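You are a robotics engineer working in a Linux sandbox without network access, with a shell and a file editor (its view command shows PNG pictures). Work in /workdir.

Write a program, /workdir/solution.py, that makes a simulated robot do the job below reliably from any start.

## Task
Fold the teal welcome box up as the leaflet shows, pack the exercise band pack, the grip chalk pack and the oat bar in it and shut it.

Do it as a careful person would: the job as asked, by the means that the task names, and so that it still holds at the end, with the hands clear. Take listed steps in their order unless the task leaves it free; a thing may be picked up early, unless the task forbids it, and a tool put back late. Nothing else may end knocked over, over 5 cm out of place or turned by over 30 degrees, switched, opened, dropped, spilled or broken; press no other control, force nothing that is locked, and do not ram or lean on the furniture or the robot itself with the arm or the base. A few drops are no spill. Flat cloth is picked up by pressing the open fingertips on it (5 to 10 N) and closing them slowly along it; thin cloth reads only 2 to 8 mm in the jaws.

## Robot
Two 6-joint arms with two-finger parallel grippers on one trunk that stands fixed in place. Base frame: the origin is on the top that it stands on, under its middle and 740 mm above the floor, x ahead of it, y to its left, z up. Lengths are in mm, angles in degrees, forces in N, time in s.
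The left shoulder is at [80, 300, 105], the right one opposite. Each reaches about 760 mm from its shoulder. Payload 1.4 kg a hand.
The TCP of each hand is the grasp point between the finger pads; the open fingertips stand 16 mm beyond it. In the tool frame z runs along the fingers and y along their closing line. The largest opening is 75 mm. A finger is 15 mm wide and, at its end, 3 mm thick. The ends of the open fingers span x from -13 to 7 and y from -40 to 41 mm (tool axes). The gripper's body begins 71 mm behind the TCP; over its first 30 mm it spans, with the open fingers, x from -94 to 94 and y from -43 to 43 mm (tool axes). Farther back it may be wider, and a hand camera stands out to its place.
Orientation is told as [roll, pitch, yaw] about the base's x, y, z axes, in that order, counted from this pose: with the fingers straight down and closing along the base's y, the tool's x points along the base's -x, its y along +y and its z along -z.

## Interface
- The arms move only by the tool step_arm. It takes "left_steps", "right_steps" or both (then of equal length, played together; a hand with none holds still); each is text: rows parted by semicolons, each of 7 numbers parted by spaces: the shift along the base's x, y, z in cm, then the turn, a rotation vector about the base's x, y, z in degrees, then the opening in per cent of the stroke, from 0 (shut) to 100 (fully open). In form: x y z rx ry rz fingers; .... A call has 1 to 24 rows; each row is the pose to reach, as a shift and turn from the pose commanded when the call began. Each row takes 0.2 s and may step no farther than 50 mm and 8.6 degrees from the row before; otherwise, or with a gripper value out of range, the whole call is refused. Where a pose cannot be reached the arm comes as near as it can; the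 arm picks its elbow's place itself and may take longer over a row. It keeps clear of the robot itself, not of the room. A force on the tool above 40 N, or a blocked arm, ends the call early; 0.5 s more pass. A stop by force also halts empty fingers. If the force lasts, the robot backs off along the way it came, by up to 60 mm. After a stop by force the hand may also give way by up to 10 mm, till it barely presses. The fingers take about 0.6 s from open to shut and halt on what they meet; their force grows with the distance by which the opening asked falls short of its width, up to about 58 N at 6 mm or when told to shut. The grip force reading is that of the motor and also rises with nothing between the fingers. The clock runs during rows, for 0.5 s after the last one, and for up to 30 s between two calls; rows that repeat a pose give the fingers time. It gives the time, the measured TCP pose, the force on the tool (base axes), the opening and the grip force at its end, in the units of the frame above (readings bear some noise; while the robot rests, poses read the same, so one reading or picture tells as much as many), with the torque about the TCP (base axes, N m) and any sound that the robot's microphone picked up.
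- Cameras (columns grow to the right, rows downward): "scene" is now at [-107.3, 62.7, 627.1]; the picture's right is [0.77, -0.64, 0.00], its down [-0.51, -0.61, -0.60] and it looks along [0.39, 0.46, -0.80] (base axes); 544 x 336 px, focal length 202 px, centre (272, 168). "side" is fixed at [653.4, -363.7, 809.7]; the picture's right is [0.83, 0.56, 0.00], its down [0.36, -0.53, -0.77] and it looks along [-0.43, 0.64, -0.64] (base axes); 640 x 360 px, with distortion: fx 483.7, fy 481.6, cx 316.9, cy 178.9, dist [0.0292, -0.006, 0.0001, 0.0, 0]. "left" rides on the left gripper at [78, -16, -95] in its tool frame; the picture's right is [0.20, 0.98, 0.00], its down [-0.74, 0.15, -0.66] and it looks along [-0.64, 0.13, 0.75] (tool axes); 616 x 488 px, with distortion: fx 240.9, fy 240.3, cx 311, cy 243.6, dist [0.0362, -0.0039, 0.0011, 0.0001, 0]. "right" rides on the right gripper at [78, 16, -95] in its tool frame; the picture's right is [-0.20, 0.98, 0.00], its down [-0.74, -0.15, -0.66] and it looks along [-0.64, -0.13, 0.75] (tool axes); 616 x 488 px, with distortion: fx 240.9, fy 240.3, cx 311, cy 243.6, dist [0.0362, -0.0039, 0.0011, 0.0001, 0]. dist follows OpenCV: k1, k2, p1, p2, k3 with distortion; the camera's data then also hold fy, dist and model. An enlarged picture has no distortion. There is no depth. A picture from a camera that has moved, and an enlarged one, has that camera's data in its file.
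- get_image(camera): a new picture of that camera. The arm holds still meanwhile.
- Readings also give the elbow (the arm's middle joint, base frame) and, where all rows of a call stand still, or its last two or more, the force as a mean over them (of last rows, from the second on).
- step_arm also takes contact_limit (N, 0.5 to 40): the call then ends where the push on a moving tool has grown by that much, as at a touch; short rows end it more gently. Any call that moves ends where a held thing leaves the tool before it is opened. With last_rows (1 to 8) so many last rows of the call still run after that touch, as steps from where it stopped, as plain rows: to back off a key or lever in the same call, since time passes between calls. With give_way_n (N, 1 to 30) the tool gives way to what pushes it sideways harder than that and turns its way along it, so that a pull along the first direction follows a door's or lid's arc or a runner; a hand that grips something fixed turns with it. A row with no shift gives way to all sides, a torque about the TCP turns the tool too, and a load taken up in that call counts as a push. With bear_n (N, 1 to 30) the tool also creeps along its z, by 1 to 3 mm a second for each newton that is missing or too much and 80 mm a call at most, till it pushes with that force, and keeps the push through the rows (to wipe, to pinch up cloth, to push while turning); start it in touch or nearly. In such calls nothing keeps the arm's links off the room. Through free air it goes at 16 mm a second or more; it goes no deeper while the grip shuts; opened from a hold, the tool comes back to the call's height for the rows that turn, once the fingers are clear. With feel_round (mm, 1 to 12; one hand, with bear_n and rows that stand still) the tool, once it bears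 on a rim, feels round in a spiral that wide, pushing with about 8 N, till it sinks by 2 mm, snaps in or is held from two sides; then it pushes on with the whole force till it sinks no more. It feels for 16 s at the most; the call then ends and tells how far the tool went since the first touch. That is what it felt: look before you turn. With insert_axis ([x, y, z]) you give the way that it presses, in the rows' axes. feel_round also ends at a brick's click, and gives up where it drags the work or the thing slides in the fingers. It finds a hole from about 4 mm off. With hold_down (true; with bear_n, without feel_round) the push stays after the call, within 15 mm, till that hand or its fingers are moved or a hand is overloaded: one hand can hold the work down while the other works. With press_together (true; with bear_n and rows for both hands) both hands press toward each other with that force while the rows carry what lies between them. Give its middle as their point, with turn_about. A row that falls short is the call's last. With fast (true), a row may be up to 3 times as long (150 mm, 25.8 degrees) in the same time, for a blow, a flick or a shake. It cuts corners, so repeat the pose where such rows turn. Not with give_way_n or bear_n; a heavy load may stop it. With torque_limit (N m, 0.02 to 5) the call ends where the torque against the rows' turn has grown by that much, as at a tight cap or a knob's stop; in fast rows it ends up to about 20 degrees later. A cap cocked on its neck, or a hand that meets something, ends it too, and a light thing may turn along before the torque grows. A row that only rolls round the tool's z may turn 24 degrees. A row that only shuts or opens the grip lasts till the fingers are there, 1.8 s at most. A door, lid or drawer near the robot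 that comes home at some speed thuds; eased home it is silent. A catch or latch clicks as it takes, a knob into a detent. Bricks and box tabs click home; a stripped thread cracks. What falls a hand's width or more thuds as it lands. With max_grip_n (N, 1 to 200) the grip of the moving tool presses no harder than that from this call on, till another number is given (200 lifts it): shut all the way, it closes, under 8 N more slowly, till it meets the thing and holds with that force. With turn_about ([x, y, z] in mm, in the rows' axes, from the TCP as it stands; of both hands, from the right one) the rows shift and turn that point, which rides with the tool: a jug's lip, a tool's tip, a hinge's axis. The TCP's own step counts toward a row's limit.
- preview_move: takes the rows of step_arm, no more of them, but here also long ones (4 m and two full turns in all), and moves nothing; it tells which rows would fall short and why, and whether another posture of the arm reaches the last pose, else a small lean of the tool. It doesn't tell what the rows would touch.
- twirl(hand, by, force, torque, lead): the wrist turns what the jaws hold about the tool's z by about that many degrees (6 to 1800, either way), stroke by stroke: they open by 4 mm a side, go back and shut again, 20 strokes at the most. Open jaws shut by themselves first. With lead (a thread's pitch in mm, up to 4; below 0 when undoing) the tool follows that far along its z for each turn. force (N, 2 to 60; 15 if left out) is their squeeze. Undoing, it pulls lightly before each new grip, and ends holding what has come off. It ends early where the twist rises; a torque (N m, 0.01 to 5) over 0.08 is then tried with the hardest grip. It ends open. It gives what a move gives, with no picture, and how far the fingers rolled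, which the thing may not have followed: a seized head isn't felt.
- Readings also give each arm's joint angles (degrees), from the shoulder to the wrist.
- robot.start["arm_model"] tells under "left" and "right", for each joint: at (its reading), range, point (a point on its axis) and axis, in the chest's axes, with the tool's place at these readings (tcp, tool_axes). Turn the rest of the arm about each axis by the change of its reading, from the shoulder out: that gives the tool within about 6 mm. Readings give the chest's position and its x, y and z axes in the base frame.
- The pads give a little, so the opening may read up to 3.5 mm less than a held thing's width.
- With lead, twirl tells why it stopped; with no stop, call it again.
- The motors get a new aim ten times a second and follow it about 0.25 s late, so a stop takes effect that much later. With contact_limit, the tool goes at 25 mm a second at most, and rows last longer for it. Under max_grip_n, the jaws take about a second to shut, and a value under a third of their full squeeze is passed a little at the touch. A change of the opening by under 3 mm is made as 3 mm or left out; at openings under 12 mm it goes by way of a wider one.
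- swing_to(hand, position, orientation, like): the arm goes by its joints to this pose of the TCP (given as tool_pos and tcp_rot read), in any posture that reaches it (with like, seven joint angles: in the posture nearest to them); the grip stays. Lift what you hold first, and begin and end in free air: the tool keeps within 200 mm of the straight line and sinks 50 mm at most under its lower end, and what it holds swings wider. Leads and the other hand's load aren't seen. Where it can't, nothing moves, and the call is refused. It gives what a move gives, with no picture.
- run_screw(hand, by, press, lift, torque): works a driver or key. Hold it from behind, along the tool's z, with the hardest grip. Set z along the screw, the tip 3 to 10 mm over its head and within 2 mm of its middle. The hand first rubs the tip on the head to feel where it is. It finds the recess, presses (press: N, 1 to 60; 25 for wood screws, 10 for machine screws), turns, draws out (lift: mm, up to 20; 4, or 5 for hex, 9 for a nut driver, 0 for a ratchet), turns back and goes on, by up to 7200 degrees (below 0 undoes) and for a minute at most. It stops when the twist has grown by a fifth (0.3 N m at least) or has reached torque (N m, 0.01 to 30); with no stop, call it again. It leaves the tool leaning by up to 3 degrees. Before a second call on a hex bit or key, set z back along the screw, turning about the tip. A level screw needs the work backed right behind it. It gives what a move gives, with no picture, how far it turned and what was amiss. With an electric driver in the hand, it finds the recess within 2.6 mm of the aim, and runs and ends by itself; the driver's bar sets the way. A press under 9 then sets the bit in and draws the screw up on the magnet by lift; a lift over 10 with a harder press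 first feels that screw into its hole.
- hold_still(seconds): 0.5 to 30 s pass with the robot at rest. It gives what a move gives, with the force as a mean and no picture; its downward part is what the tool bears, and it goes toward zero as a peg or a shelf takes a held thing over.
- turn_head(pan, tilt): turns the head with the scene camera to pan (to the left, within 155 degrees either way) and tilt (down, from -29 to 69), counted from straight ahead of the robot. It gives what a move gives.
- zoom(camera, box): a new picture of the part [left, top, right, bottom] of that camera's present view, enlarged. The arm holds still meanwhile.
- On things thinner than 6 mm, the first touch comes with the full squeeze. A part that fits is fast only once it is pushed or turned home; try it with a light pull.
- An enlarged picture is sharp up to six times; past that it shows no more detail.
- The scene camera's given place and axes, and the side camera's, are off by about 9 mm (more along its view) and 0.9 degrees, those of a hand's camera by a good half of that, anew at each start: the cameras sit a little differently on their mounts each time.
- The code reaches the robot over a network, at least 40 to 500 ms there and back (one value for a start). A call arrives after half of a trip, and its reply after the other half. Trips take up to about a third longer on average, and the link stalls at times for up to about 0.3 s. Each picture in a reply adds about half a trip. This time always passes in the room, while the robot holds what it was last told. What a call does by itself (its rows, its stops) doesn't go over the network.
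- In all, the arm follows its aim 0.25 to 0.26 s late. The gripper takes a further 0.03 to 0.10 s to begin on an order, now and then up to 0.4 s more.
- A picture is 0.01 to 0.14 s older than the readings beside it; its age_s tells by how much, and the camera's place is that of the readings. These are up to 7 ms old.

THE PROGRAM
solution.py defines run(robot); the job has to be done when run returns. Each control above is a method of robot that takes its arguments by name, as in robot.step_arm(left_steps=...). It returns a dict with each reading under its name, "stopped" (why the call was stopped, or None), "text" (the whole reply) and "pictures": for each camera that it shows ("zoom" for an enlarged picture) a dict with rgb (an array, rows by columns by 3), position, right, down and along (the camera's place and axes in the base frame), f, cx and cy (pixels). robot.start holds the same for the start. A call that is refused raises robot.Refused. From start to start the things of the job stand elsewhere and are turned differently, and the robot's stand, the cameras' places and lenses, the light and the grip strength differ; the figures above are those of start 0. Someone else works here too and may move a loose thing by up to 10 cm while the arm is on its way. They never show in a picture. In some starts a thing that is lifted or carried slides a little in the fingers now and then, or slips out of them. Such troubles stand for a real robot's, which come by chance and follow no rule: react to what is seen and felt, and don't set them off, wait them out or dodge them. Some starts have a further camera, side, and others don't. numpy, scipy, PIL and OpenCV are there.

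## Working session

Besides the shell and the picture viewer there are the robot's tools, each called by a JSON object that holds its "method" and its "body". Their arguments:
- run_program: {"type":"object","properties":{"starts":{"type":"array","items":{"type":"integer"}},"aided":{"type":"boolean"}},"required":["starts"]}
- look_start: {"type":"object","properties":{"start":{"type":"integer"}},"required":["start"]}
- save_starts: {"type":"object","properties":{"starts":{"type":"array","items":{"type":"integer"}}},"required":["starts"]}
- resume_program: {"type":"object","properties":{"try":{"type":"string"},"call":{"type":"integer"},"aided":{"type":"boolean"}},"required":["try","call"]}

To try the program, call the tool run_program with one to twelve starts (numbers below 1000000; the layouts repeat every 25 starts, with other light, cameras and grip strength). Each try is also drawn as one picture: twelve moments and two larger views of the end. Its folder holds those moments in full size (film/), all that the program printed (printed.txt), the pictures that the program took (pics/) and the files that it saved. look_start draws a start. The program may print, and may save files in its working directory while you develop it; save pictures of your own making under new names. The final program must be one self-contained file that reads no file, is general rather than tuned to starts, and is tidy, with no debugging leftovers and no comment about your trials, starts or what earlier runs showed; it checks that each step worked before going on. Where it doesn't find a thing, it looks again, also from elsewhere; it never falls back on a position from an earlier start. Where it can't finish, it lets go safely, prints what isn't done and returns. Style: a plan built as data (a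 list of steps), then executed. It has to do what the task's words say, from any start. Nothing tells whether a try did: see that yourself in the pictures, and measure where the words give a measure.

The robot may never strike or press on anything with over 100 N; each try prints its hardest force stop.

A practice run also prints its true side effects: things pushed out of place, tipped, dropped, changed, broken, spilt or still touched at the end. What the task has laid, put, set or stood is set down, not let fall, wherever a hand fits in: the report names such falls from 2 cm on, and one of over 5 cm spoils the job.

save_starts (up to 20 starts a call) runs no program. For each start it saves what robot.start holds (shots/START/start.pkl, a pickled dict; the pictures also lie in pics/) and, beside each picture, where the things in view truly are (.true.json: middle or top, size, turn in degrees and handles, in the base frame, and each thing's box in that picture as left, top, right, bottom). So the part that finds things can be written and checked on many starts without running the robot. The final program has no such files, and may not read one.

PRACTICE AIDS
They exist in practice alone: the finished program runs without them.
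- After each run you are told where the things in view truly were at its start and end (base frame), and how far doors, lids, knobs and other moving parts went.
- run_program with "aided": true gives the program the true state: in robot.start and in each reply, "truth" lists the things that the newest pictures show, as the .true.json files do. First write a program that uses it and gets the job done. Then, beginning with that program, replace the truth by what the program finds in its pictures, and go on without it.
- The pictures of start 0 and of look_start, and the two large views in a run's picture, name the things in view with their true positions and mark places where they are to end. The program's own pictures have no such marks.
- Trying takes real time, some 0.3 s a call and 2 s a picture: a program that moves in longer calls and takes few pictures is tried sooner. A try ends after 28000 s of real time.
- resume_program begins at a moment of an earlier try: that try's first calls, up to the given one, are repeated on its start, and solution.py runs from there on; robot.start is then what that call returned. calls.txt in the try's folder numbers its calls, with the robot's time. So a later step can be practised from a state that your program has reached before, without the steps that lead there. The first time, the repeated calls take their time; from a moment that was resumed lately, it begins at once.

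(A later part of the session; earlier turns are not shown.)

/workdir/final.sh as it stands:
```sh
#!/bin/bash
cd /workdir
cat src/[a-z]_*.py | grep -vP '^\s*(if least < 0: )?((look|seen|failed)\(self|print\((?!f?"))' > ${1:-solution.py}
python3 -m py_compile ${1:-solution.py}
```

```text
                                                                                                                                                                                                                                                                                                                                                                                                                                                                                                                                                                                                                                                                                                                                                                                                                                                                                                                                                                                                                                                                                                                                                                                                                                                                                                                                                                                                                                                                                                                                                                                                                                                                                                                                                                                                                                                                                                                                                                                                                                                                                                                                                                                            
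DROP exer t12 z14 | x | DROP exer t0 z9 | x | ot in the jaws | DROP grip t28 z22 | x | ot in the jaws | DROP grip t0 z9 | x | ot in the jaws | DROP oat  t0 z16 | x
box 246,-6,2 y-1 t0 bw?=91 fw?=89 lbe?=90 lfe=90 liw=92 llw?=103 low=90 lwt=87 l?=91 rbe=90 rfe=90 riw=91 rlw=99 row=90 rwt=88 tf?=88 exerc [247.  -7.  12.] y-91 t0 grip  [248.  -6.  29.] y-91 t0 oat b [247.  -3.  45.] y-91 t0

start 92: the program ran to its end; ended at 1773 s after 760 calls; force stops 0; side effects: none; picture: runs/084_start92/film.png
truly, at the start (base frame, mm): teal welcome box middle [196.0, 83.0, 2.0], turned 116.0 degrees; exercise band pack middle [29.0, 498.0, 17.0], turned 79.0 degrees; teal welcome box inside top [192.0, 82.0, 3.0], turned 116.0 degrees; grip chalk pack middle [116.0, 475.0, 17.0], turned 76.0 degrees; oat bar middle [198.0, 454.0, 16.0], turned 72.0 degrees; teal welcome box right front ear middle [221.0, 217.0, 2.0], turned to -0.0 degrees (shut 90.0, open 0.0); teal welcome box front wall middle [270.0, 120.0, 2.0], turned to 0.0 degrees (shut 90.0, open 0.0); teal welcome box left inner wall middle [277.0, -79.0, 2.0], turned to 0.0 degrees (shut 90.0, open 0.0); teal welcome box right outer wall middle [144.0, 189.0, 2.0], turned to -0.0 degrees (shut 90.0, open 0.0); teal welcome box right wall top middle [129.0, 218.0, 2.0], turned to 0.0 degrees (shut 90.0, open 0.0); teal welcome box left wall top middle [262.0, -51.0, 2.0], turned to 0.0 degrees (shut 90.0, open 0.0); teal welcome box left front ear middle [317.0, 22.0, 2.0], turned to -0.0 degrees (shut 90.0, open 0.0); teal welcome box right inner wall middle [115.0, 246.0, 2.0], turned to 0.0 degrees (shut 90.0, open 0.0); teal welcome box left outer wall middle [248.0, -22.0, 2.0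], turned to -0.0 degrees (shut 90.0, open 0.0); welcome box board middle [121.0, 474.0, 4.0], turned 76.0 degrees; teal welcome box left back ear middle [171.0, -50.0, 2.0], turned to 0.0 degrees (shut 90.0, open 0.0)
truly, at the end (base frame, mm): teal welcome box middle [258.0, -3.0, 2.0], turned -90.0 degrees; exercise band pack middle [256.0, 8.0, 12.0], turned -90.0 degrees; teal welcome box inside top [262.0, -3.0, 3.0], turned -90.0 degrees; grip chalk pack middle [258.0, 4.0, 29.0], turned -88.0 degrees; oat bar middle [259.0, -3.0, 45.0], turned -90.0 degrees; welcome box board middle [121.0, 474.0, 4.0], turned 76.0 degrees; teal welcome box right wall top middle [258.0, -88.0, 60.0], turned to 87.4 degrees (shut 90.0, open 0.0); teal welcome box right outer wall middle [258.0, -92.0, 31.0], turned to 89.5 degrees (shut 90.0, open 0.0); teal welcome box right front ear middle [227.0, -88.0, 29.0], turned to 89.7 degrees (shut 90.0, open 0.0); teal welcome box right inner wall middle [258.0, -85.0, 31.0], turned to 91.8 degrees (shut 90.0, open 0.0); teal welcome box left wall top middle [259.0, 82.0, 60.0], turned to 87.5 degrees (shut 90.0, open 0.0); teal welcome box right back ear middle [288.0, -88.0, 29.0], turned to 89.8 degrees (shut 90.0, open 0.0); teal welcome box left outer wall middle [259.0, 85.0, 31.0], turned to 89.5 degrees (shut 90.0, open 0.0); teal welcome box left front ear middle [228.0, 82.0, 29.0], turned to 89.5 degrees (shut 90.0, open 0.0); teal welcome box right lid wing middle [259.0, -75.0, 37.0], turned to 103.0 degrees (shut 90.0, open 0.0); teal welcome box left inner wall middle [259.0, 78.0, 31.0], turned to 91.8 degrees (shut 90.0, open 0.0)
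truly, parts that move: teal welcome box right front ear turns from 90 (shut) to 0 (open) degrees: -0 at the start, -8.3 to 159.4 on the way, 89.7 at the end; teal welcome box front wall turns from 90 (shut) to 0 (open) degrees: 0 at the start, 0 to 140.4 on the way, 89.4 at the end; teal welcome box left inner wall turns from 90 (shut) to 0 (open) degrees: 0 at the start, 0 to 102.3 on the way, 91.8 at the end; teal welcome box right outer wall turns from 90 (shut) to 0 (open) degrees: -0 at the start, -0 to 90.5 on the way, 89.5 at the end; teal welcome box right wall top turns from 90 (shut) to 0 (open) degrees: 0 at the start, 0 to 98.2 on the way, 87.4 at the end; teal welcome box left wall top turns from 90 (shut) to 0 (open) degrees: 0 at the start, -0.1 to 92 on the way, 87.5 at the end; teal welcome box left front ear turns from 90 (shut) to 0 (open) degrees: -0 at the start, -8.3 to 155.4 on the way, 89.5 at the end; teal welcome box right inner wall turns from 90 (shut) to 0 (open) degrees: 0 at the start, 0 to 108.8 on the way, 91.8 at the end
                                                                                                                                                                                                                                                                                                                                                                                                                                                                                                                                                                                                                                                                                                                                                                                                                                                                                                                                                                                                                                                                                                                                                                                                                                                                                                                                                                                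                                                                                                                                                                                                                                                                                                                                                                                                                                                                                                                                                                                                                                                                                                                                                                                                          
DROP exer t1 z33 | x | DROP exer t0 z33 | x | DROP grip t26 z28 | x | ot in the jaws | ot in the jaws | DROP grip t27 z28 | x | DROP oat  t0 z16 | x | ded far enough
box 258,-3,2 y0 t0 bw?=91 fw?=89 lbe?=90 lfe=90 liw=92 llw?=103 low=90 lwt=88 l?=92 rbe=90 rfe=90 riw=92 rlw=103 row=90 rwt=87 tf?=88 exerc [256.   8.  12.] y-90 t0 grip  [258.   4.  29.] y-88 t0 oat b [259.  -3.  45.] y-90 t0

start 102: the program ran to its end; ended at 1895 s after 684 calls; force stops 0; side effects: none; picture: runs/084_start102/film.png
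truly, at the start (base frame, mm): teal welcome box middle [234.0, 227.0, 2.0], turned 75.0 degrees; exercise band pack middle [53.0, 546.0, 17.0], turned 121.0 degrees; teal welcome box inside top [230.0, 228.0, 3.0], turned 75.0 degrees; grip chalk pack middle [133.0, 587.0, 17.0], turned 117.0 degrees; oat bar middle [209.0, 626.0, 16.0], turned 114.0 degrees; teal welcome box right front ear middle [341.0, 310.0, 2.0], turned to -0.0 degrees (shut 90.0, open 0.0); teal welcome box front wall middle [314.0, 205.0, 2.0], turned to 0.0 degrees (shut 90.0, open 0.0); teal welcome box right outer wall middle [265.0, 340.0, 2.0], turned to -0.0 degrees (shut 90.0, open 0.0); teal welcome box right wall top middle [274.0, 372.0, 2.0], turned to 0.0 degrees (shut 90.0, open 0.0); teal welcome box right inner wall middle [282.0, 402.0, 2.0], turned to 0.0 degrees (shut 90.0, open 0.0); teal welcome box right back ear middle [184.0, 353.0, 2.0], turned to 0.0 degrees (shut 90.0, open 0.0); teal welcome box left front ear middle [284.0, 101.0, 2.0], turned to -0.0 degrees (shut 90.0, open 0.0); teal welcome box back wall middle [154.0, 249.0, 2.0], turned to -0.0 degrees (shut 90.0, open 0.0); teal welcome box left outer wall middle [203.0, 114.0, 2.0], turned to -0.0 degrees (shut 90.0, open 0.0); teal welcome box left wall top middle [194.0, 82.0, 2.0], turned to 0.0 degrees (shut 90.0, open 0.0); teal welcome box right lid wing middle [101.0, 365.0, 2.0], turned to 0.0 degrees (shut 90.0, open 0.0)
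truly, at the end (base frame, mm): teal welcome box middle [247.0, -5.0, 2.0], turned -92.0 degrees; exercise band pack middle [250.0, -4.0, 12.0], turned -90.0 degrees; teal welcome box inside top [251.0, -5.0, 3.0], turned -92.0 degrees; grip chalk pack middle [252.0, -5.0, 29.0], turned -92.0 degrees; oat bar middle [251.0, -3.0, 45.0], turned -91.0 degrees; teal welcome box right wall top middle [245.0, -90.0, 60.0], turned to 88.7 degrees (shut 90.0, open 0.0); teal welcome box right outer wall middle [244.0, -93.0, 31.0], turned to 89.5 degrees (shut 90.0, open 0.0); teal welcome box right back ear middle [274.0, -91.0, 29.0], turned to 89.6 degrees (shut 90.0, open 0.0); teal welcome box left wall top middle [250.0, 81.0, 60.0], turned to 87.7 degrees (shut 90.0, open 0.0); teal welcome box right front ear middle [214.0, -89.0, 29.0], turned to 89.5 degrees (shut 90.0, open 0.0); teal welcome box right inner wall middle [245.0, -86.0, 31.0], turned to 90.6 degrees (shut 90.0, open 0.0); teal welcome box left outer wall middle [250.0, 84.0, 31.0], turned to 89.5 degrees (shut 90.0, open 0.0); teal welcome box left front ear middle [219.0, 82.0, 29.0], turned to 89.5 degrees (shut 90.0, open 0.0); teal welcome box left inner wall middle [250.0, 77.0, 31.0], turned to 91.6 degrees (shut 90.0, open 0.0); teal welcome box left back ear middle [280.0, 80.0, 29.0], turned to 89.5 degrees (shut 90.0, open 0.0); teal welcome box right lid wing middle [246.0, -77.0, 37.0], turned to 103.2 degrees (shut 90.0, open 0.0)
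truly, parts that move: teal welcome box right front ear turns from 90 (shut) to 0 (open) degrees: -0 at the start, -8.5 to 156.3 on the way, 89.5 at the end; teal welcome box front wall turns from 90 (shut) to 0 (open) degrees: 0 at the start, 0 to 140.6 on the way, 89.3 at the end; teal welcome box right outer wall turns from 90 (shut) to 0 (open) degrees: -0 at the start, -0.1 to 90.5 on the way, 89.5 at the end; teal welcome box right wall top turns from 90 (shut) to 0 (open) degrees: 0 at the start, 0 to 98.6 on the way, 88.7 at the end; teal welcome box right inner wall turns from 90 (shut) to 0 (open) degrees: 0 at the start, 0 to 106.9 on the way, 90.6 at the end; teal welcome box right back ear turns from 90 (shut) to 0 (open) degrees: 0 at the start, 0 to 159 on the way, 89.6 at the end; teal welcome box left front ear turns from 90 (shut) to 0 (open) degrees: -0 at the start, -8.5 to 156.1 on the way, 89.5 at the end; teal welcome box back wall turns from 90 (shut) to 0 (open) degrees: -0 at the start, -0.1 to 133.8 on the way, 91.1 at the end
                                                                                                                                                                                                                                                                                                                                                                                                                                                                                                                                                                                                                                                                                                                                                                                                                                                                                                                                                                                                                                                                                                                                                                                                                                                                                                                                                                                 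                                                                                                                                                                                                                                                                                                                                                                                                                                                                                                                                                                                                                                                                                                                                                                                                                                                
DROP exer t24 z24 | x | DROP exer t0 z9 | x | DROP grip t8 z13 | x | DROP grip t0 z9 | x | ot in the jaws | DROP oat  t0 z8 | x
box 247,-5,2 y-2 t0 bw?=91 fw?=89 lbe=90 lfe=90 liw=92 llw?=99 low=90 lwt=88 l?=91 rbe=90 rfe=90 riw=91 rlw=103 row=90 rwt=89 tf?=88 exerc [250.  -4.  12.] y-90 t0 grip  [252.  -5.  29.] y-92 t0 oat b [251.  -3.  45.] y-91 t0

start 97: the program ran to its end; ended at 1899 s after 842 calls; force stops 0; side effects: none; picture: runs/084_start97/film.png
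truly, at the start (base frame, mm): teal welcome box middle [249.0, 231.0, 2.0], turned 77.0 degrees; exercise band pack middle [18.0, 621.0, 17.0], turned 74.0 degrees; teal welcome box inside top [245.0, 232.0, 3.0], turned 77.0 degrees; grip chalk pack middle [103.0, 591.0, 17.0], turned 71.0 degrees; oat bar middle [183.0, 563.0, 16.0], turned 67.0 degrees; teal welcome box right front ear middle [353.0, 319.0, 2.0], turned to -0.0 degrees (shut 90.0, open 0.0); teal welcome box front wall middle [329.0, 213.0, 2.0], turned to -0.0 degrees (shut 90.0, open 0.0); teal welcome box right outer wall middle [275.0, 346.0, 2.0], turned to -0.0 degrees (shut 90.0, open 0.0); teal welcome box right wall top middle [282.0, 377.0, 2.0], turned to 0.0 degrees (shut 90.0, open 0.0); teal welcome box right inner wall middle [290.0, 408.0, 2.0], turned to 0.0 degrees (shut 90.0, open 0.0); teal welcome box left front ear middle [304.0, 107.0, 2.0], turned to -0.0 degrees (shut 90.0, open 0.0); teal welcome box right back ear middle [194.0, 355.0, 2.0], turned to 0.0 degrees (shut 90.0, open 0.0); teal welcome box back wall middle [168.0, 250.0, 2.0], turned to -0.0 degrees (shut 90.0, open 0.0); teal welcome box left outer wall middle [222.0, 117.0, 2.0], turned to -0.0 degrees (shut 90.0, open 0.0); teal welcome box left wall top middle [215.0, 85.0, 2.0], turned to 0.0 degrees (shut 90.0, open 0.0); teal welcome box left back ear middle [145.0, 144.0, 2.0], turned to 0.0 degrees (shut 90.0, open 0.0)
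truly, at the end (base frame, mm): teal welcome box middle [243.0, -5.0, 2.0], turned -91.0 degrees; exercise band pack middle [245.0, -2.0, 12.0], turned -91.0 degrees; teal welcome box inside top [247.0, -5.0, 3.0], turned -91.0 degrees; grip chalk pack middle [244.0, -4.0, 29.0], turned -91.0 degrees; oat bar middle [244.0, 6.0, 45.0], turned -91.0 degrees; teal welcome box right wall top middle [242.0, -90.0, 60.0], turned to 89.1 degrees (shut 90.0, open 0.0); teal welcome box right outer wall middle [242.0, -93.0, 31.0], turned to 89.5 degrees (shut 90.0, open 0.0); teal welcome box right front ear middle [211.0, -89.0, 29.0], turned to 89.5 degrees (shut 90.0, open 0.0); teal welcome box right back ear middle [272.0, -91.0, 29.0], turned to 89.5 degrees (shut 90.0, open 0.0); teal welcome box right inner wall middle [242.0, -86.0, 31.0], turned to 90.2 degrees (shut 90.0, open 0.0); teal welcome box left wall top middle [245.0, 80.0, 60.0], turned to 88.0 degrees (shut 90.0, open 0.0); teal welcome box left outer wall middle [245.0, 84.0, 31.0], turned to 89.5 degrees (shut 90.0, open 0.0); teal welcome box right lid wing middle [243.0, -77.0, 37.0], turned to 103.2 degrees (shut 90.0, open 0.0); teal welcome box left front ear middle [214.0, 81.0, 29.0], turned to 89.5 degrees (shut 90.0, open 0.0); teal welcome box left inner wall middle [245.0, 76.0, 31.0], turned to 91.3 degrees (shut 90.0, open 0.0); teal welcome box left back ear middle [275.0, 80.0, 29.0], turned to 89.5 degrees (shut 90.0, open 0.0)
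truly, parts that move: teal welcome box right front ear turns from 90 (shut) to 0 (open) degrees: -0 at the start, -8.3 to 158.7 on the way, 89.5 at the end; teal welcome box front wall turns from 90 (shut) to 0 (open) degrees: -0 at the start, -0 to 140.5 on the way, 89.3 at the end; teal welcome box right outer wall turns from 90 (shut) to 0 (open) degrees: -0 at the start, -0 to 90.6 on the way, 89.5 at the end; teal welcome box right wall top turns from 90 (shut) to 0 (open) degrees: 0 at the start, 0 to 98.1 on the way, 89.1 at the end; teal welcome box right inner wall turns from 90 (shut) to 0 (open) degrees: 0 at the start, 0 to 108.4 on the way, 90.2 at the end; teal welcome box left front ear turns from 90 (shut) to 0 (open) degrees: -0 at the start, -8.3 to 154.9 on the way, 89.5 at the end; teal welcome box right back ear turns from 90 (shut) to 0 (open) degrees: 0 at the start, 0 to 158.8 on the way, 89.5 at the end; teal welcome box back wall turns from 90 (shut) to 0 (open) degrees: -0 at the start, -0.1 to 133.6 on the way, 91 at the end
                                                                                                                                                                                                                                                                                                                                                                                                                                                                                                                                                                                                                                                                                                                                                                                                                                                                                                                                                                                                                                                                                                                                                                                                                                                                                                                                                                                 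                                                                                                                                                                                                                                                                                                                                                                                                                                                                                                                                                                                                                                                                                                                                                                           
DROP exer t1 z33 | x | DROP exer t8 z16 | x | DROP grip t0 z33 | x | ot in the jaws | ot in the jaws | ot in the jaws | ot in the jaws | ot in the jaws | DROP grip t0 z9 | x | DROP oat  t0 z8 | x
box 243,-5,2 y-1 t0 bw?=91 fw?=89 lbe=90 lfe=90 liw=91 llw?=103 low=90 lwt=88 l?=92 rbe=90 rfe=90 riw=90 rlw=103 row=90 rwt=89 tf?=88 exerc [245.  -2.  12.] y-91 t0 grip  [244.  -4.  29.] y-91 t0 oat b [244.   6.  45.] y-91 t0

start 99: the program ran to its end; ended at 1653 s after 740 calls; force stops 0; side effects: none; picture: runs/084_start99/film.png
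truly, at the start (base frame, mm): teal welcome box middle [213.0, 224.0, 2.0], turned 107.0 degrees; exercise band pack middle [8.0, 506.0, 17.0], turned 107.0 degrees; teal welcome box inside top [209.0, 223.0, 3.0], turned 107.0 degrees; grip chalk pack middle [96.0, 527.0, 17.0], turned 103.0 degrees; oat bar middle [178.0, 546.0, 16.0], turned 100.0 degrees; teal welcome box front wall middle [292.0, 247.0, 2.0], turned to 0.0 degrees (shut 90.0, open 0.0); teal welcome box right front ear middle [260.0, 351.0, 2.0], turned to -0.0 degrees (shut 90.0, open 0.0); teal welcome box left front ear middle [322.0, 143.0, 2.0], turned to -0.0 degrees (shut 90.0, open 0.0); teal welcome box right outer wall middle [179.0, 336.0, 2.0], turned to -0.0 degrees (shut 90.0, open 0.0); teal welcome box left outer wall middle [246.0, 111.0, 2.0], turned to -0.0 degrees (shut 90.0, open 0.0); teal welcome box right wall top middle [170.0, 367.0, 2.0], turned to 0.0 degrees (shut 90.0, open 0.0); teal welcome box left wall top middle [255.0, 80.0, 2.0], turned to 0.0 degrees (shut 90.0, open 0.0); teal welcome box right inner wall middle [161.0, 398.0, 2.0], turned to 0.0 degrees (shut 90.0, open 0.0); teal welcome box left inner wall middle [264.0, 50.0, 2.0], turned to 0.0 degrees (shut 90.0, open 0.0); teal welcome box back wall middle [133.0, 200.0, 2.0], turned to -0.0 degrees (shut 90.0, open 0.0); teal welcome box right back ear middle [104.0, 305.0, 2.0], turned to 0.0 degrees (shut 90.0, open 0.0)
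truly, at the end (base frame, mm): teal welcome box middle [246.0, -6.0, 2.0], turned -92.0 degrees; exercise band pack middle [249.0, -2.0, 12.0], turned -92.0 degrees; teal welcome box inside top [250.0, -6.0, 3.0], turned -92.0 degrees; grip chalk pack middle [245.0, -4.0, 29.0], turned -92.0 degrees; oat bar middle [247.0, -1.0, 45.0], turned -92.0 degrees; welcome box board middle [100.0, 528.0, 4.0], turned 103.0 degrees; teal welcome box right wall top middle [244.0, -91.0, 60.0], turned to 90.1 degrees (shut 90.0, open 0.0); teal welcome box right outer wall middle [243.0, -94.0, 31.0], turned to 89.5 degrees (shut 90.0, open 0.0); teal welcome box right front ear middle [213.0, -90.0, 30.0], turned to 89.8 degrees (shut 90.0, open 0.0); teal welcome box left wall top middle [249.0, 79.0, 60.0], turned to 87.8 degrees (shut 90.0, open 0.0); teal welcome box right back ear middle [273.0, -92.0, 29.0], turned to 89.9 degrees (shut 90.0, open 0.0); teal welcome box right inner wall middle [244.0, -87.0, 31.0], turned to 89.2 degrees (shut 90.0, open 0.0); teal welcome box left outer wall middle [249.0, 82.0, 31.0], turned to 89.5 degrees (shut 90.0, open 0.0); teal welcome box left front ear middle [219.0, 80.0, 30.0], turned to 89.5 degrees (shut 90.0, open 0.0); teal welcome box right lid wing middle [245.0, -79.0, 36.0], turned to 100.3 degrees (shut 90.0, open 0.0); teal welcome box left inner wall middle [249.0, 75.0, 31.0], turned to 91.5 degrees (shut 90.0, open 0.0)
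truly, parts that move: teal welcome box front wall turns from 90 (shut) to 0 (open) degrees: 0 at the start, 0 to 140.5 on the way, 89.2 at the end; teal welcome box right front ear turns from 90 (shut) to 0 (open) degrees: -0 at the start, -8.3 to 156.4 on the way, 89.8 at the end; teal welcome box left front ear turns from 90 (shut) to 0 (open) degrees: -0 at the start, -8.3 to 156.2 on the way, 89.5 at the end; teal welcome box right outer wall turns from 90 (shut) to 0 (open) degrees: -0 at the start, -0 to 90.5 on the way, 89.5 at the end; teal welcome box left outer wall turns from 90 (shut) to 0 (open) degrees: -0 at the start, -0.6 to 90.5 on the way, 89.5 at the end; teal welcome box right wall top turns from 90 (shut) to 0 (open) degrees: 0 at the start, 0 to 98.8 on the way, 90.1 at the end; teal welcome box left wall top turns from 90 (shut) to 0 (open) degrees: 0 at the start, 0 to 91.3 on the way, 87.8 at the end; teal welcome box right inner wall turns from 90 (shut) to 0 (open) degrees: 0 at the start, 0 to 108.9 on the way, 89.2 at the end
                                                                                                                                                                                                                                                                                                                                                                                                                                                                                                                                                                                                                                                                                                                                                                                                                                                                                                                                                                                                                                                                                                                                                                                                                                                                                                                                                                              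                                                                                                                                                                                                                                                                                                                                                                                                                                                                                                                                                                                                                                                                                                                                                                                                                              
DROP exer t18 z28 | x | DROP exer t0 z9 | x | DROP grip t28 z30 | x | ot in the jaws | ot in the jaws | DROP grip t0 z9 | x | DROP oat  t9 z15 | x
box 246,-6,2 y-2 t0 bw?=91 fw?=89 lbe?=90 lfe=90 liw=92 llw?=103 low=90 lwt=88 l?=91 rbe=90 rfe=90 riw=89 rlw=100 row=90 rwt=90 tf?=88 exerc [249.  -2.  12.] y-92 t0 grip  [245.  -4.  29.] y-92 t0 oat b [247.  -1.  45.] y-92 t0

start 104: the program ran to its end; ended at 1671 s after 734 calls; force stops 0; side effects: none; picture: runs/084_start104/film.png
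truly, at the start (base frame, mm): teal welcome box middle [201.0, 206.0, 2.0], turned 94.0 degrees; exercise band pack middle [58.0, 532.0, 17.0], turned 112.0 degrees; teal welcome box inside top [197.0, 206.0, 3.0], turned 94.0 degrees; grip chalk pack middle [143.0, 560.0, 17.0], turned 108.0 degrees; oat bar middle [224.0, 586.0, 16.0], turned 105.0 degrees; teal welcome box right front ear middle [275.0, 320.0, 2.0], turned to -0.0 degrees (shut 90.0, open 0.0); teal welcome box front wall middle [283.0, 212.0, 2.0], turned to 0.0 degrees (shut 90.0, open 0.0); teal welcome box right outer wall middle [193.0, 323.0, 2.0], turned to -0.0 degrees (shut 90.0, open 0.0); teal welcome box right wall top middle [191.0, 356.0, 2.0], turned to 0.0 degrees (shut 90.0, open 0.0); teal welcome box left front ear middle [289.0, 103.0, 2.0], turned to -0.0 degrees (shut 90.0, open 0.0); teal welcome box right inner wall middle [189.0, 387.0, 2.0], turned to 0.0 degrees (shut 90.0, open 0.0); teal welcome box left outer wall middle [209.0, 89.0, 2.0], turned to -0.0 degrees (shut 90.0, open 0.0); teal welcome box right back ear middle [112.0, 309.0, 2.0], turned to 0.0 degrees (shut 90.0, open 0.0); teal welcome box back wall middle [118.0, 201.0, 2.0], turned to -0.0 degrees (shut 90.0, open 0.0); teal welcome box left wall top middle [211.0, 57.0, 2.0], turned to 0.0 degrees (shut 90.0, open 0.0); teal welcome box left inner wall middle [213.0, 25.0, 2.0], turned to 0.0 degrees (shut 90.0, open 0.0)
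truly, at the end (base frame, mm): teal welcome box middle [248.0, -5.0, 2.0], turned -90.0 degrees; exercise band pack middle [251.0, -7.0, 12.0], turned -91.0 degrees; teal welcome box inside top [252.0, -5.0, 3.0], turned -90.0 degrees; grip chalk pack middle [249.0, 8.0, 29.0], turned -90.0 degrees; oat bar middle [250.0, 5.0, 45.0], turned -91.0 degrees; teal welcome box right wall top middle [248.0, -90.0, 60.0], turned to 89.1 degrees (shut 90.0, open 0.0); teal welcome box right outer wall middle [248.0, -93.0, 31.0], turned to 89.5 degrees (shut 90.0, open 0.0); welcome box board middle [148.0, 562.0, 4.0], turned 108.0 degrees; teal welcome box right front ear middle [217.0, -89.0, 29.0], turned to 89.5 degrees (shut 90.0, open 0.0); teal welcome box right inner wall middle [248.0, -86.0, 31.0], turned to 90.2 degrees (shut 90.0, open 0.0); teal welcome box right back ear middle [277.0, -90.0, 29.0], turned to 89.5 degrees (shut 90.0, open 0.0); teal welcome box left wall top middle [249.0, 81.0, 60.0], turned to 88.2 degrees (shut 90.0, open 0.0); teal welcome box left outer wall middle [249.0, 84.0, 31.0], turned to 89.5 degrees (shut 90.0, open 0.0); teal welcome box left front ear middle [218.0, 81.0, 29.0], turned to 89.5 degrees (shut 90.0, open 0.0); teal welcome box right lid wing middle [249.0, -78.0, 36.0], turned to 99.7 degrees (shut 90.0, open 0.0); teal welcome box left inner wall middle [249.0, 77.0, 31.0], turned to 91.1 degrees (shut 90.0, open 0.0)
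truly, parts that move: teal welcome box right front ear turns from 90 (shut) to 0 (open) degrees: -0 at the start, -8.1 to 155.8 on the way, 89.5 at the end; teal welcome box front wall turns from 90 (shut) to 0 (open) degrees: 0 at the start, 0 to 140.4 on the way, 89.3 at the end; teal welcome box right outer wall turns from 90 (shut) to 0 (open) degrees: -0 at the start, -0 to 90.5 on the way, 89.5 at the end; teal welcome box right wall top turns from 90 (shut) to 0 (open) degrees: 0 at the start, 0 to 98.2 on the way, 89.1 at the end; teal welcome box left front ear turns from 90 (shut) to 0 (open) degrees: -0 at the start, -8.1 to 155.6 on the way, 89.5 at the end; teal welcome box right inner wall turns from 90 (shut) to 0 (open) degrees: 0 at the start, 0 to 108.4 on the way, 90.2 at the end; teal welcome box left outer wall turns from 90 (shut) to 0 (open) degrees: -0 at the start, -0.7 to 90.6 on the way, 89.5 at the end; teal welcome box right back ear turns from 90 (shut) to 0 (open) degrees: 0 at the start, 0 to 157.9 on the way, 89.5 at the end
                                                                                                                                                                                                                                                                                                                                                                                                                                                                                                                                                                                                                                                                                                                                                                                                                                                                                                                                                                                                                                                                                                                                                                                                                                                                                                                                                                            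                                                                                                                                                                                                                                                                                                                                                                                                                                                                                                                                                                                                                                                                                                                                                                                                                                   
DROP exer t0 z9 | x | DROP exer t0 z9 | x | ot in the jaws | ot in the jaws | DROP grip t0 z17 | x | DROP grip t0 z17 | x | DROP oat  t7 z14 | x
box 248,-5,2 y0 t0 bw?=91 fw?=89 lbe?=90 lfe=90 liw=91 llw?=102 low=90 lwt=88 l?=92 rbe=90 rfe=90 riw=90 rlw=100 row=90 rwt=89 tf?=88 exerc [251.  -7.  12.] y-91 t0 grip  [249.   8.  29.] y-90 t0 oat b [250.   5.  45.] y-91 t0

start 110: the program ran to its end; ended at 1573 s after 687 calls; force stops 0; side effects: none; picture: runs/084_start110/film.png
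truly, at the start (base frame, mm): teal welcome box middle [178.0, 208.0, 2.0], turned 90.0 degrees; exercise band pack middle [49.0, 518.0, 17.0], turned 102.0 degrees; teal welcome box inside top [174.0, 208.0, 3.0], turned 90.0 degrees; grip chalk pack middle [138.0, 531.0, 17.0], turned 99.0 degrees; oat bar middle [222.0, 543.0, 16.0], turned 95.0 degrees; teal welcome box right front ear middle [259.0, 317.0, 2.0], turned to -0.0 degrees (shut 90.0, open 0.0); teal welcome box front wall middle [261.0, 208.0, 2.0], turned to 0.0 degrees (shut 90.0, open 0.0); teal welcome box right outer wall middle [178.0, 325.0, 2.0], turned to -0.0 degrees (shut 90.0, open 0.0); teal welcome box right wall top middle [178.0, 358.0, 2.0], turned to 0.0 degrees (shut 90.0, open 0.0); teal welcome box left front ear middle [260.0, 100.0, 2.0], turned to -0.0 degrees (shut 90.0, open 0.0); teal welcome box right inner wall middle [178.0, 390.0, 2.0], turned to 0.0 degrees (shut 90.0, open 0.0); teal welcome box left outer wall middle [179.0, 90.0, 2.0], turned to -0.0 degrees (shut 90.0, open 0.0); teal welcome box right back ear middle [96.0, 316.0, 2.0], turned to 0.0 degrees (shut 90.0, open 0.0); teal welcome box back wall middle [95.0, 208.0, 2.0], turned to -0.0 degrees (shut 90.0, open 0.0); teal welcome box left wall top middle [179.0, 58.0, 2.0], turned to 0.0 degrees (shut 90.0, open 0.0); teal welcome box left inner wall middle [179.0, 26.0, 2.0], turned to 0.0 degrees (shut 90.0, open 0.0)
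truly, at the end (base frame, mm): teal welcome box middle [248.0, 0.0, 2.0], turned -90.0 degrees; exercise band pack middle [252.0, 4.0, 12.0], turned -89.0 degrees; teal welcome box inside top [252.0, 0.0, 3.0], turned -90.0 degrees; grip chalk pack middle [252.0, 3.0, 29.0], turned -90.0 degrees; oat bar middle [251.0, 6.0, 45.0], turned -91.0 degrees; welcome box board middle [142.0, 532.0, 4.0], turned 98.0 degrees; teal welcome box right wall top middle [248.0, -85.0, 60.0], turned to 88.4 degrees (shut 90.0, open 0.0); teal welcome box right outer wall middle [248.0, -89.0, 31.0], turned to 89.5 degrees (shut 90.0, open 0.0); teal welcome box right front ear middle [218.0, -85.0, 29.0], turned to 89.5 degrees (shut 90.0, open 0.0); teal welcome box left wall top middle [248.0, 85.0, 60.0], turned to 87.4 degrees (shut 90.0, open 0.0); teal welcome box right inner wall middle [248.0, -82.0, 31.0], turned to 90.9 degrees (shut 90.0, open 0.0); teal welcome box left outer wall middle [248.0, 88.0, 31.0], turned to 89.5 degrees (shut 90.0, open 0.0); teal welcome box right back ear middle [278.0, -85.0, 29.0], turned to 89.5 degrees (shut 90.0, open 0.0); teal welcome box left front ear middle [217.0, 85.0, 29.0], turned to 89.5 degrees (shut 90.0, open 0.0); teal welcome box right lid wing middle [249.0, -74.0, 36.0], turned to 98.0 degrees (shut 90.0, open 0.0); teal welcome box left inner wall middle [248.0, 81.0, 31.0], turned to 91.9 degrees (shut 90.0, open 0.0)
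truly, parts that move: teal welcome box right front ear turns from 90 (shut) to 0 (open) degrees: -0 at the start, -9.7 to 157.1 on the way, 89.5 at the end; teal welcome box front wall turns from 90 (shut) to 0 (open) degrees: 0 at the start, 0 to 141 on the way, 89.3 at the end; teal welcome box right outer wall turns from 90 (shut) to 0 (open) degrees: -0 at the start, -0 to 90.5 on the way, 89.5 at the end; teal welcome box right wall top turns from 90 (shut) to 0 (open) degrees: 0 at the start, 0 to 98.3 on the way, 88.4 at the end; teal welcome box left front ear turns from 90 (shut) to 0 (open) degrees: -0 at the start, -9.7 to 153.9 on the way, 89.5 at the end; teal welcome box right inner wall turns from 90 (shut) to 0 (open) degrees: 0 at the start, 0 to 107.9 on the way, 90.9 at the end; teal welcome box left outer wall turns from 90 (shut) to 0 (open) degrees: -0 at the start, -0.5 to 90.5 on the way, 89.5 at the end; teal welcome box right back ear turns from 90 (shut) to 0 (open) degrees: 0 at the start, -0.3 to 158 on the way, 89.5 at the end
                                                                                                                                                                                                                                                                                                                                                                                                                                                                                                                                                                                                                                                                                                                                                                                                                                                                                                                                                                                                                                                                                                                                                                                                                                                                                                                                                                             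                                                                                                                                                                                                                                                                                                                                                                                                                                                                                                                                                                                                                                                                                                                                                                                                                                                                      
DROP exer t0 z9 | x | DROP exer t0 z9 | x | DROP grip t13 z16 | x | DROP grip t0 z9 | x | DROP oat  t0 z16 | x
box 248,0,2 y0 t0 bw?=91 fw?=89 lbe?=90 lfe=90 liw=92 llw?=103 low=90 lwt=87 l?=91 rbe=90 rfe=90 riw=91 rlw=98 row=90 rwt=88 tf?=88 exerc [252.   4.  12.] y-89 t0 grip  [252.   3.  29.] y-90 t0 oat b [251.   6.  45.] y-91 t0
```

```bash
cd /workdir && ./final.sh && cp solution.py old/final_085.py && grep -n "print(" solution.py; wc -l solution.py; python3 -c "import ast;ast.parse(open('solution.py').read());print('ok')"; diff old/final_080.py solution.py
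```

```text
1553:def footprint(name, spot):
1618:        others = [footprint(n, at) for n, (at, misfit) in seen.items() if misfit < 12]
1624:            needed = np.vstack([footprint(name, end), [*p[:2], 0, 4], *([*(end + s * beside)[:2], 0, 14] for s in (-1, 1))])
1863:                print(f"Could not {what}: {trouble}.")
2102:            print("Not done: " + "; ".join(what for what, *_ in PLAN[k:]) + ".")
2104:    print("The box is folded, packed and shut.")
2104 solution.py
ok
1552a1553,1558
> def footprint(name, spot):
>     """Balls that roughly fill a pack at (x, y, yaw)."""
>     length, width, _ = PACKS[name][0]
>     return np.array([[*(spot + rot_z(spot[2]) @ EX * t * (length - width))[:2], 0, width / 2] for t in (-0.5, 0, 0.5)])
> 
> 
1563c1569,1570
<     load = None
---
>     load = None       # the pack in the jaws
>     missed = None     # where the jaws last failed to take a pack
1607a1615,1631
>     def push_free(self, name, spot):
>         """Push a pack along or across, to where the fingers have room on both sides of it."""
>         arm, size, seen = self.arms["left"], PACKS[name][0], {n: self.locate(n, BOARD) for n in PACKS if n != name}
>         others = [footprint(n, at) for n, (at, misfit) in seen.items() if misfit < 12]
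>         beside, pushes = rot_z(spot[2]) @ EY * (size[1] / 2 + 6), []
>         for k, far in product(range(4), (30, 50, 70)):
>             way = rot_z(spot[2] + 90 * k) @ EX
>             p, A = self.over(spot - way * (size[k % 2] / 2 + 14) + EZ * 90 * (k + 1), BOARD + 3)
>             q, end = arm.reach(p, A)[0], spot + far * way
>             needed = np.vstack([footprint(name, end), [*p[:2], 0, 4], *([*(end + s * beside)[:2], 0, 14] for s in (-1, 1))])
>             free = min(6, self.clearance("left", q), self.box_room("left", q, 0), self.edge - 45 - end[0],
>                        np.linalg.norm((end - arm.points[0])[:2]) - 155, *(room(needed, balls) for balls in others))
>             pushes.append((free - (far + np.linalg.norm(end[:2] - (self.edge - 80, 350)) / 2) / 20, p, A, way, far))
>         _, p, A, way, far = max(pushes, key=lambda push: push[0])
>         self.go("left", p + 55 * EZ, A, 0)
>         self.play(left=arm.line([(p, A), (p + (far + 12) * way, A), (p + far * way + 55 * EZ, A)], 8))
> 
1610a1635,1637
>         if self.missed is not None and np.linalg.norm((spot - self.missed)[:2]) < 15:
>             self.push_free(name, spot)
>             spot = self.spot_pack(name)
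1622,1625c1649,1653
<         spot = self.locate(name, min(p[2], BOARD))[0]
<         along, across, _ = (99, 99, 0) if spot is None else vec(*(spot - arm.tip()[0])[:2], 0) @ A
<         if p[2] < BOARD + 8 and abs(along - beyond) < 12 and abs(across) < 12:
<             self.grasp(name, p + 3 * EZ, A)
---
>         now = self.locate(name, min(p[2], BOARD))[0]
>         along, across, _ = (99, 99, 0) if now is None else vec(*(now - arm.tip()[0])[:2], 0) @ A
>         if abs(along - beyond) < 12 and abs(across) < 12:
>             self.grasp(name, p + (3 if p[2] < BOARD + 8 else 7) * EZ, A)
>         self.missed = None if self.holds() else spot
1825a1854
>     regrips = 0       # how often it was lifted again inside the box
1997c2026
<             self.taken = name
---
>             self.taken, self.regrips = name, 0
1999a2029
>             self.regrips += 1
2003c2033
<         if middle is None or not flat and self.again < 4:
---
>         if middle is None or not flat and self.regrips < 3:
2055c2085
< ATTEMPTS = 8
---
> ATTEMPTS = 12
```

{"method": "run_program", "body": {"starts": [112,113,114,115,116,117,118,119,120,121,122,123]}}

```text
start 112: the program ran to its end; ended at 1369 s after 569 calls; force stops 0; side effects: none; picture: runs/085_start112/film.png
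truly, at the start (base frame, mm): teal welcome box middle [199.0, 216.0, 2.0], turned 103.0 degrees; exercise band pack middle [18.0, 498.0, 17.0], turned 106.0 degrees; teal welcome box inside top [195.0, 215.0, 3.0], turned 103.0 degrees; grip chalk pack middle [105.0, 517.0, 17.0], turned 103.0 degrees; oat bar middle [188.0, 536.0, 16.0], turned 99.0 degrees; teal welcome box front wall middle [280.0, 235.0, 2.0], turned to 0.0 degrees (shut 90.0, open 0.0); teal welcome box right front ear middle [253.0, 341.0, 2.0], turned to -0.0 degrees (shut 90.0, open 0.0); teal welcome box left front ear middle [304.0, 129.0, 2.0], turned to -0.0 degrees (shut 90.0, open 0.0); teal welcome box right outer wall middle [172.0, 330.0, 2.0], turned to -0.0 degrees (shut 90.0, open 0.0); teal welcome box right wall top middle [164.0, 362.0, 2.0], turned to 0.0 degrees (shut 90.0, open 0.0); teal welcome box left outer wall middle [227.0, 102.0, 2.0], turned to -0.0 degrees (shut 90.0, open 0.0); teal welcome box right inner wall middle [157.0, 393.0, 2.0], turned to 0.0 degrees (shut 90.0, open 0.0); teal welcome box left wall top middle [234.0, 70.0, 2.0], turned to 0.0 degrees (shut 90.0, open 0.0); teal welcome box back wall middle [118.0, 197.0, 2.0], turned to -0.0 degrees (shut 90.0, open 0.0); teal welcome box left inner wall middle [242.0, 39.0, 2.0], turned to 0.0 degrees (shut 90.0, open 0.0); teal welcome box right back ear middle [95.0, 302.0, 2.0], turned to 0.0 degrees (shut 90.0, open 0.0)
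truly, at the end (base frame, mm): teal welcome box middle [249.0, -1.0, 2.0], turned -90.0 degrees; exercise band pack middle [249.0, 3.0, 12.0], turned -89.0 degrees; teal welcome box inside top [253.0, -1.0, 3.0], turned -90.0 degrees; grip chalk pack middle [250.0, 4.0, 29.0], turned -91.0 degrees; oat bar middle [249.0, 3.0, 45.0], turned -90.0 degrees; welcome box board middle [111.0, 518.0, 4.0], turned 103.0 degrees; teal welcome box left wall top middle [249.0, 84.0, 60.0], turned to 87.7 degrees (shut 90.0, open 0.0); teal welcome box left outer wall middle [250.0, 87.0, 31.0], turned to 89.5 degrees (shut 90.0, open 0.0); teal welcome box left front ear middle [219.0, 84.0, 29.0], turned to 89.5 degrees (shut 90.0, open 0.0); teal welcome box right wall top middle [249.0, -86.0, 60.0], turned to 88.2 degrees (shut 90.0, open 0.0); teal welcome box right outer wall middle [249.0, -90.0, 31.0], turned to 89.5 degrees (shut 90.0, open 0.0); teal welcome box left inner wall middle [249.0, 80.0, 31.0], turned to 91.6 degrees (shut 90.0, open 0.0); teal welcome box left back ear middle [279.0, 84.0, 29.0], turned to 89.5 degrees (shut 90.0, open 0.0); teal welcome box right front ear middle [218.0, -86.0, 29.0], turned to 89.6 degrees (shut 90.0, open 0.0); teal welcome box right inner wall middle [249.0, -83.0, 31.0], turned to 91.1 degrees (shut 90.0, open 0.0); teal welcome box right back ear middle [279.0, -86.0, 29.0], turned to 89.5 degrees (shut 90.0, open 0.0)
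truly, parts that move: teal welcome box front wall turns from 90 (shut) to 0 (open) degrees: 0 at the start, 0 to 140.1 on the way, 89.4 at the end; teal welcome box right front ear turns from 90 (shut) to 0 (open) degrees: -0 at the start, -7.6 to 159.2 on the way, 89.6 at the end; teal welcome box left front ear turns from 90 (shut) to 0 (open) degrees: -0 at the start, -7.6 to 154.8 on the way, 89.5 at the end; teal welcome box right outer wall turns from 90 (shut) to 0 (open) degrees: -0 at the start, -0 to 90.5 on the way, 89.5 at the end; teal welcome box right wall top turns from 90 (shut) to 0 (open) degrees: 0 at the start, 0 to 98.2 on the way, 88.2 at the end; teal welcome box left outer wall turns from 90 (shut) to 0 (open) degrees: -0 at the start, -0.5 to 90.5 on the way, 89.5 at the end; teal welcome box right inner wall turns from 90 (shut) to 0 (open) degrees: 0 at the start, 0 to 111.2 on the way, 91.1 at the end; teal welcome box left wall top turns from 90 (shut) to 0 (open) degrees: 0 at the start, 0 to 94.6 on the way, 87.7 at the end
The box is folded, packed and shut.

start 113: the program ran to its end; ended at 1336 s after 567 calls; force stops 0; side effects: none; picture: runs/085_start113/film.png
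truly, at the start (base frame, mm): teal welcome box middle [232.0, 243.0, 2.0], turned 90.0 degrees; exercise band pack middle [52.0, 560.0, 17.0], turned 99.0 degrees; teal welcome box inside top [228.0, 243.0, 3.0], turned 90.0 degrees; grip chalk pack middle [142.0, 568.0, 17.0], turned 95.0 degrees; oat bar middle [226.0, 575.0, 16.0], turned 92.0 degrees; teal welcome box front wall middle [314.0, 244.0, 2.0], turned to 0.0 degrees (shut 90.0, open 0.0); teal welcome box right front ear middle [313.0, 352.0, 2.0], turned to -0.0 degrees (shut 90.0, open 0.0); teal welcome box left front ear middle [313.0, 135.0, 2.0], turned to -0.0 degrees (shut 90.0, open 0.0); teal welcome box right outer wall middle [232.0, 361.0, 2.0], turned to -0.0 degrees (shut 90.0, open 0.0); teal welcome box right wall top middle [232.0, 393.0, 2.0], turned to 0.0 degrees (shut 90.0, open 0.0); teal welcome box right inner wall middle [231.0, 425.0, 2.0], turned to 0.0 degrees (shut 90.0, open 0.0); teal welcome box left outer wall middle [232.0, 126.0, 2.0], turned to -0.0 degrees (shut 90.0, open 0.0); teal welcome box back wall middle [148.0, 243.0, 2.0], turned to -0.0 degrees (shut 90.0, open 0.0); teal welcome box right back ear middle [150.0, 352.0, 2.0], turned to 0.0 degrees (shut 90.0, open 0.0); teal welcome box left wall top middle [232.0, 94.0, 2.0], turned to 0.0 degrees (shut 90.0, open 0.0); teal welcome box left inner wall middle [232.0, 62.0, 2.0], turned to 0.0 degrees (shut 90.0, open 0.0)
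truly, at the end (base frame, mm): teal welcome box middle [247.0, -3.0, 2.0], turned -91.0 degrees; exercise band pack middle [248.0, 7.0, 12.0], turned -91.0 degrees; teal welcome box inside top [251.0, -3.0, 3.0], turned -91.0 degrees; grip chalk pack middle [248.0, 7.0, 29.0], turned -91.0 degrees; oat bar middle [248.0, 7.0, 45.0], turned -91.0 degrees; teal welcome box left wall top middle [248.0, 82.0, 60.0], turned to 87.9 degrees (shut 90.0, open 0.0); teal welcome box left outer wall middle [248.0, 86.0, 31.0], turned to 89.5 degrees (shut 90.0, open 0.0); teal welcome box right wall top middle [246.0, -88.0, 60.0], turned to 88.2 degrees (shut 90.0, open 0.0); teal welcome box left front ear middle [217.0, 82.0, 29.0], turned to 89.5 degrees (shut 90.0, open 0.0); teal welcome box right outer wall middle [246.0, -92.0, 31.0], turned to 89.5 degrees (shut 90.0, open 0.0); teal welcome box left back ear middle [278.0, 82.0, 29.0], turned to 89.5 degrees (shut 90.0, open 0.0); teal welcome box left inner wall middle [248.0, 78.0, 31.0], turned to 91.4 degrees (shut 90.0, open 0.0); teal welcome box right front ear middle [216.0, -88.0, 29.0], turned to 89.6 degrees (shut 90.0, open 0.0); teal welcome box right back ear middle [276.0, -88.0, 29.0], turned to 89.5 degrees (shut 90.0, open 0.0); teal welcome box right inner wall middle [246.0, -84.0, 31.0], turned to 91.1 degrees (shut 90.0, open 0.0); teal welcome box left lid wing middle [249.0, 69.0, 37.0], turned to 103.2 degrees (shut 90.0, open 0.0)
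truly, parts that move: teal welcome box front wall turns from 90 (shut) to 0 (open) degrees: 0 at the start, 0 to 140.2 on the way, 89.3 at the end; teal welcome box right front ear turns from 90 (shut) to 0 (open) degrees: -0 at the start, -7.9 to 158.9 on the way, 89.6 at the end; teal welcome box left front ear turns from 90 (shut) to 0 (open) degrees: -0 at the start, -7.9 to 157.4 on the way, 89.5 at the end; teal welcome box right outer wall turns from 90 (shut) to 0 (open) degrees: -0 at the start, -0 to 90.6 on the way, 89.5 at the end; teal welcome box right wall top turns from 90 (shut) to 0 (open) degrees: 0 at the start, 0 to 98.4 on the way, 88.2 at the end; teal welcome box right inner wall turns from 90 (shut) to 0 (open) degrees: 0 at the start, 0 to 108.8 on the way, 91.1 at the end; teal welcome box left outer wall turns from 90 (shut) to 0 (open) degrees: -0 at the start, -0.6 to 90.6 on the way, 89.5 at the end; teal welcome box back wall turns from 90 (shut) to 0 (open) degrees: -0 at the start, -0 to 134.4 on the way, 91 at the end
The box is folded, packed and shut.

start 114: the program ran to its end; ended at 1346 s after 601 calls; force stops 0; side effects: none; picture: runs/085_start114/film.png
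truly, at the start (base frame, mm): teal welcome box middle [237.0, 230.0, 2.0], turned 96.0 degrees; exercise band pack middle [61.0, 606.0, 17.0], turned 81.0 degrees; teal welcome box inside top [233.0, 230.0, 3.0], turned 96.0 degrees; grip chalk pack middle [149.0, 586.0, 17.0], turned 78.0 degrees; oat bar middle [232.0, 568.0, 16.0], turned 74.0 degrees; teal welcome box front wall middle [319.0, 239.0, 2.0], turned to 0.0 degrees (shut 90.0, open 0.0); teal welcome box right front ear middle [306.0, 347.0, 2.0], turned to -0.0 degrees (shut 90.0, open 0.0); teal welcome box left front ear middle [329.0, 131.0, 2.0], turned to -0.0 degrees (shut 90.0, open 0.0); teal welcome box right outer wall middle [224.0, 347.0, 2.0], turned to -0.0 degrees (shut 90.0, open 0.0); teal welcome box right wall top middle [220.0, 379.0, 2.0], turned to 0.0 degrees (shut 90.0, open 0.0); teal welcome box right inner wall middle [217.0, 411.0, 2.0], turned to 0.0 degrees (shut 90.0, open 0.0); teal welcome box left outer wall middle [249.0, 113.0, 2.0], turned to -0.0 degrees (shut 90.0, open 0.0); teal welcome box back wall middle [154.0, 221.0, 2.0], turned to -0.0 degrees (shut 90.0, open 0.0); teal welcome box right back ear middle [144.0, 329.0, 2.0], turned to 0.0 degrees (shut 90.0, open 0.0); teal welcome box left wall top middle [253.0, 81.0, 2.0], turned to 0.0 degrees (shut 90.0, open 0.0); teal welcome box left inner wall middle [256.0, 50.0, 2.0], turned to 0.0 degrees (shut 90.0, open 0.0)
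truly, at the end (base frame, mm): teal welcome box middle [247.0, -7.0, 2.0], turned -91.0 degrees; exercise band pack middle [249.0, 4.0, 12.0], turned -91.0 degrees; teal welcome box inside top [251.0, -7.0, 3.0], turned -91.0 degrees; grip chalk pack middle [249.0, 7.0, 28.0], turned -89.0 degrees; oat bar middle [249.0, 1.0, 45.0], turned -91.0 degrees; teal welcome box right wall top middle [246.0, -92.0, 60.0], turned to 88.4 degrees (shut 90.0, open 0.0); teal welcome box right outer wall middle [246.0, -95.0, 31.0], turned to 89.5 degrees (shut 90.0, open 0.0); teal welcome box right front ear middle [215.0, -91.0, 29.0], turned to 89.5 degrees (shut 90.0, open 0.0); teal welcome box right inner wall middle [246.0, -88.0, 31.0], turned to 90.9 degrees (shut 90.0, open 0.0); teal welcome box right back ear middle [276.0, -92.0, 29.0], turned to 89.5 degrees (shut 90.0, open 0.0); teal welcome box left wall top middle [249.0, 79.0, 60.0], turned to 86.7 degrees (shut 90.0, open 0.0); teal welcome box left outer wall middle [249.0, 82.0, 31.0], turned to 89.5 degrees (shut 90.0, open 0.0); teal welcome box right lid wing middle [247.0, -79.0, 37.0], turned to 103.2 degrees (shut 90.0, open 0.0); teal welcome box left front ear middle [218.0, 79.0, 29.0], turned to 89.5 degrees (shut 90.0, open 0.0); teal welcome box left inner wall middle [249.0, 75.0, 31.0], turned to 92.6 degrees (shut 90.0, open 0.0); teal welcome box left back ear middle [278.0, 78.0, 29.0], turned to 89.5 degrees (shut 90.0, open 0.0)
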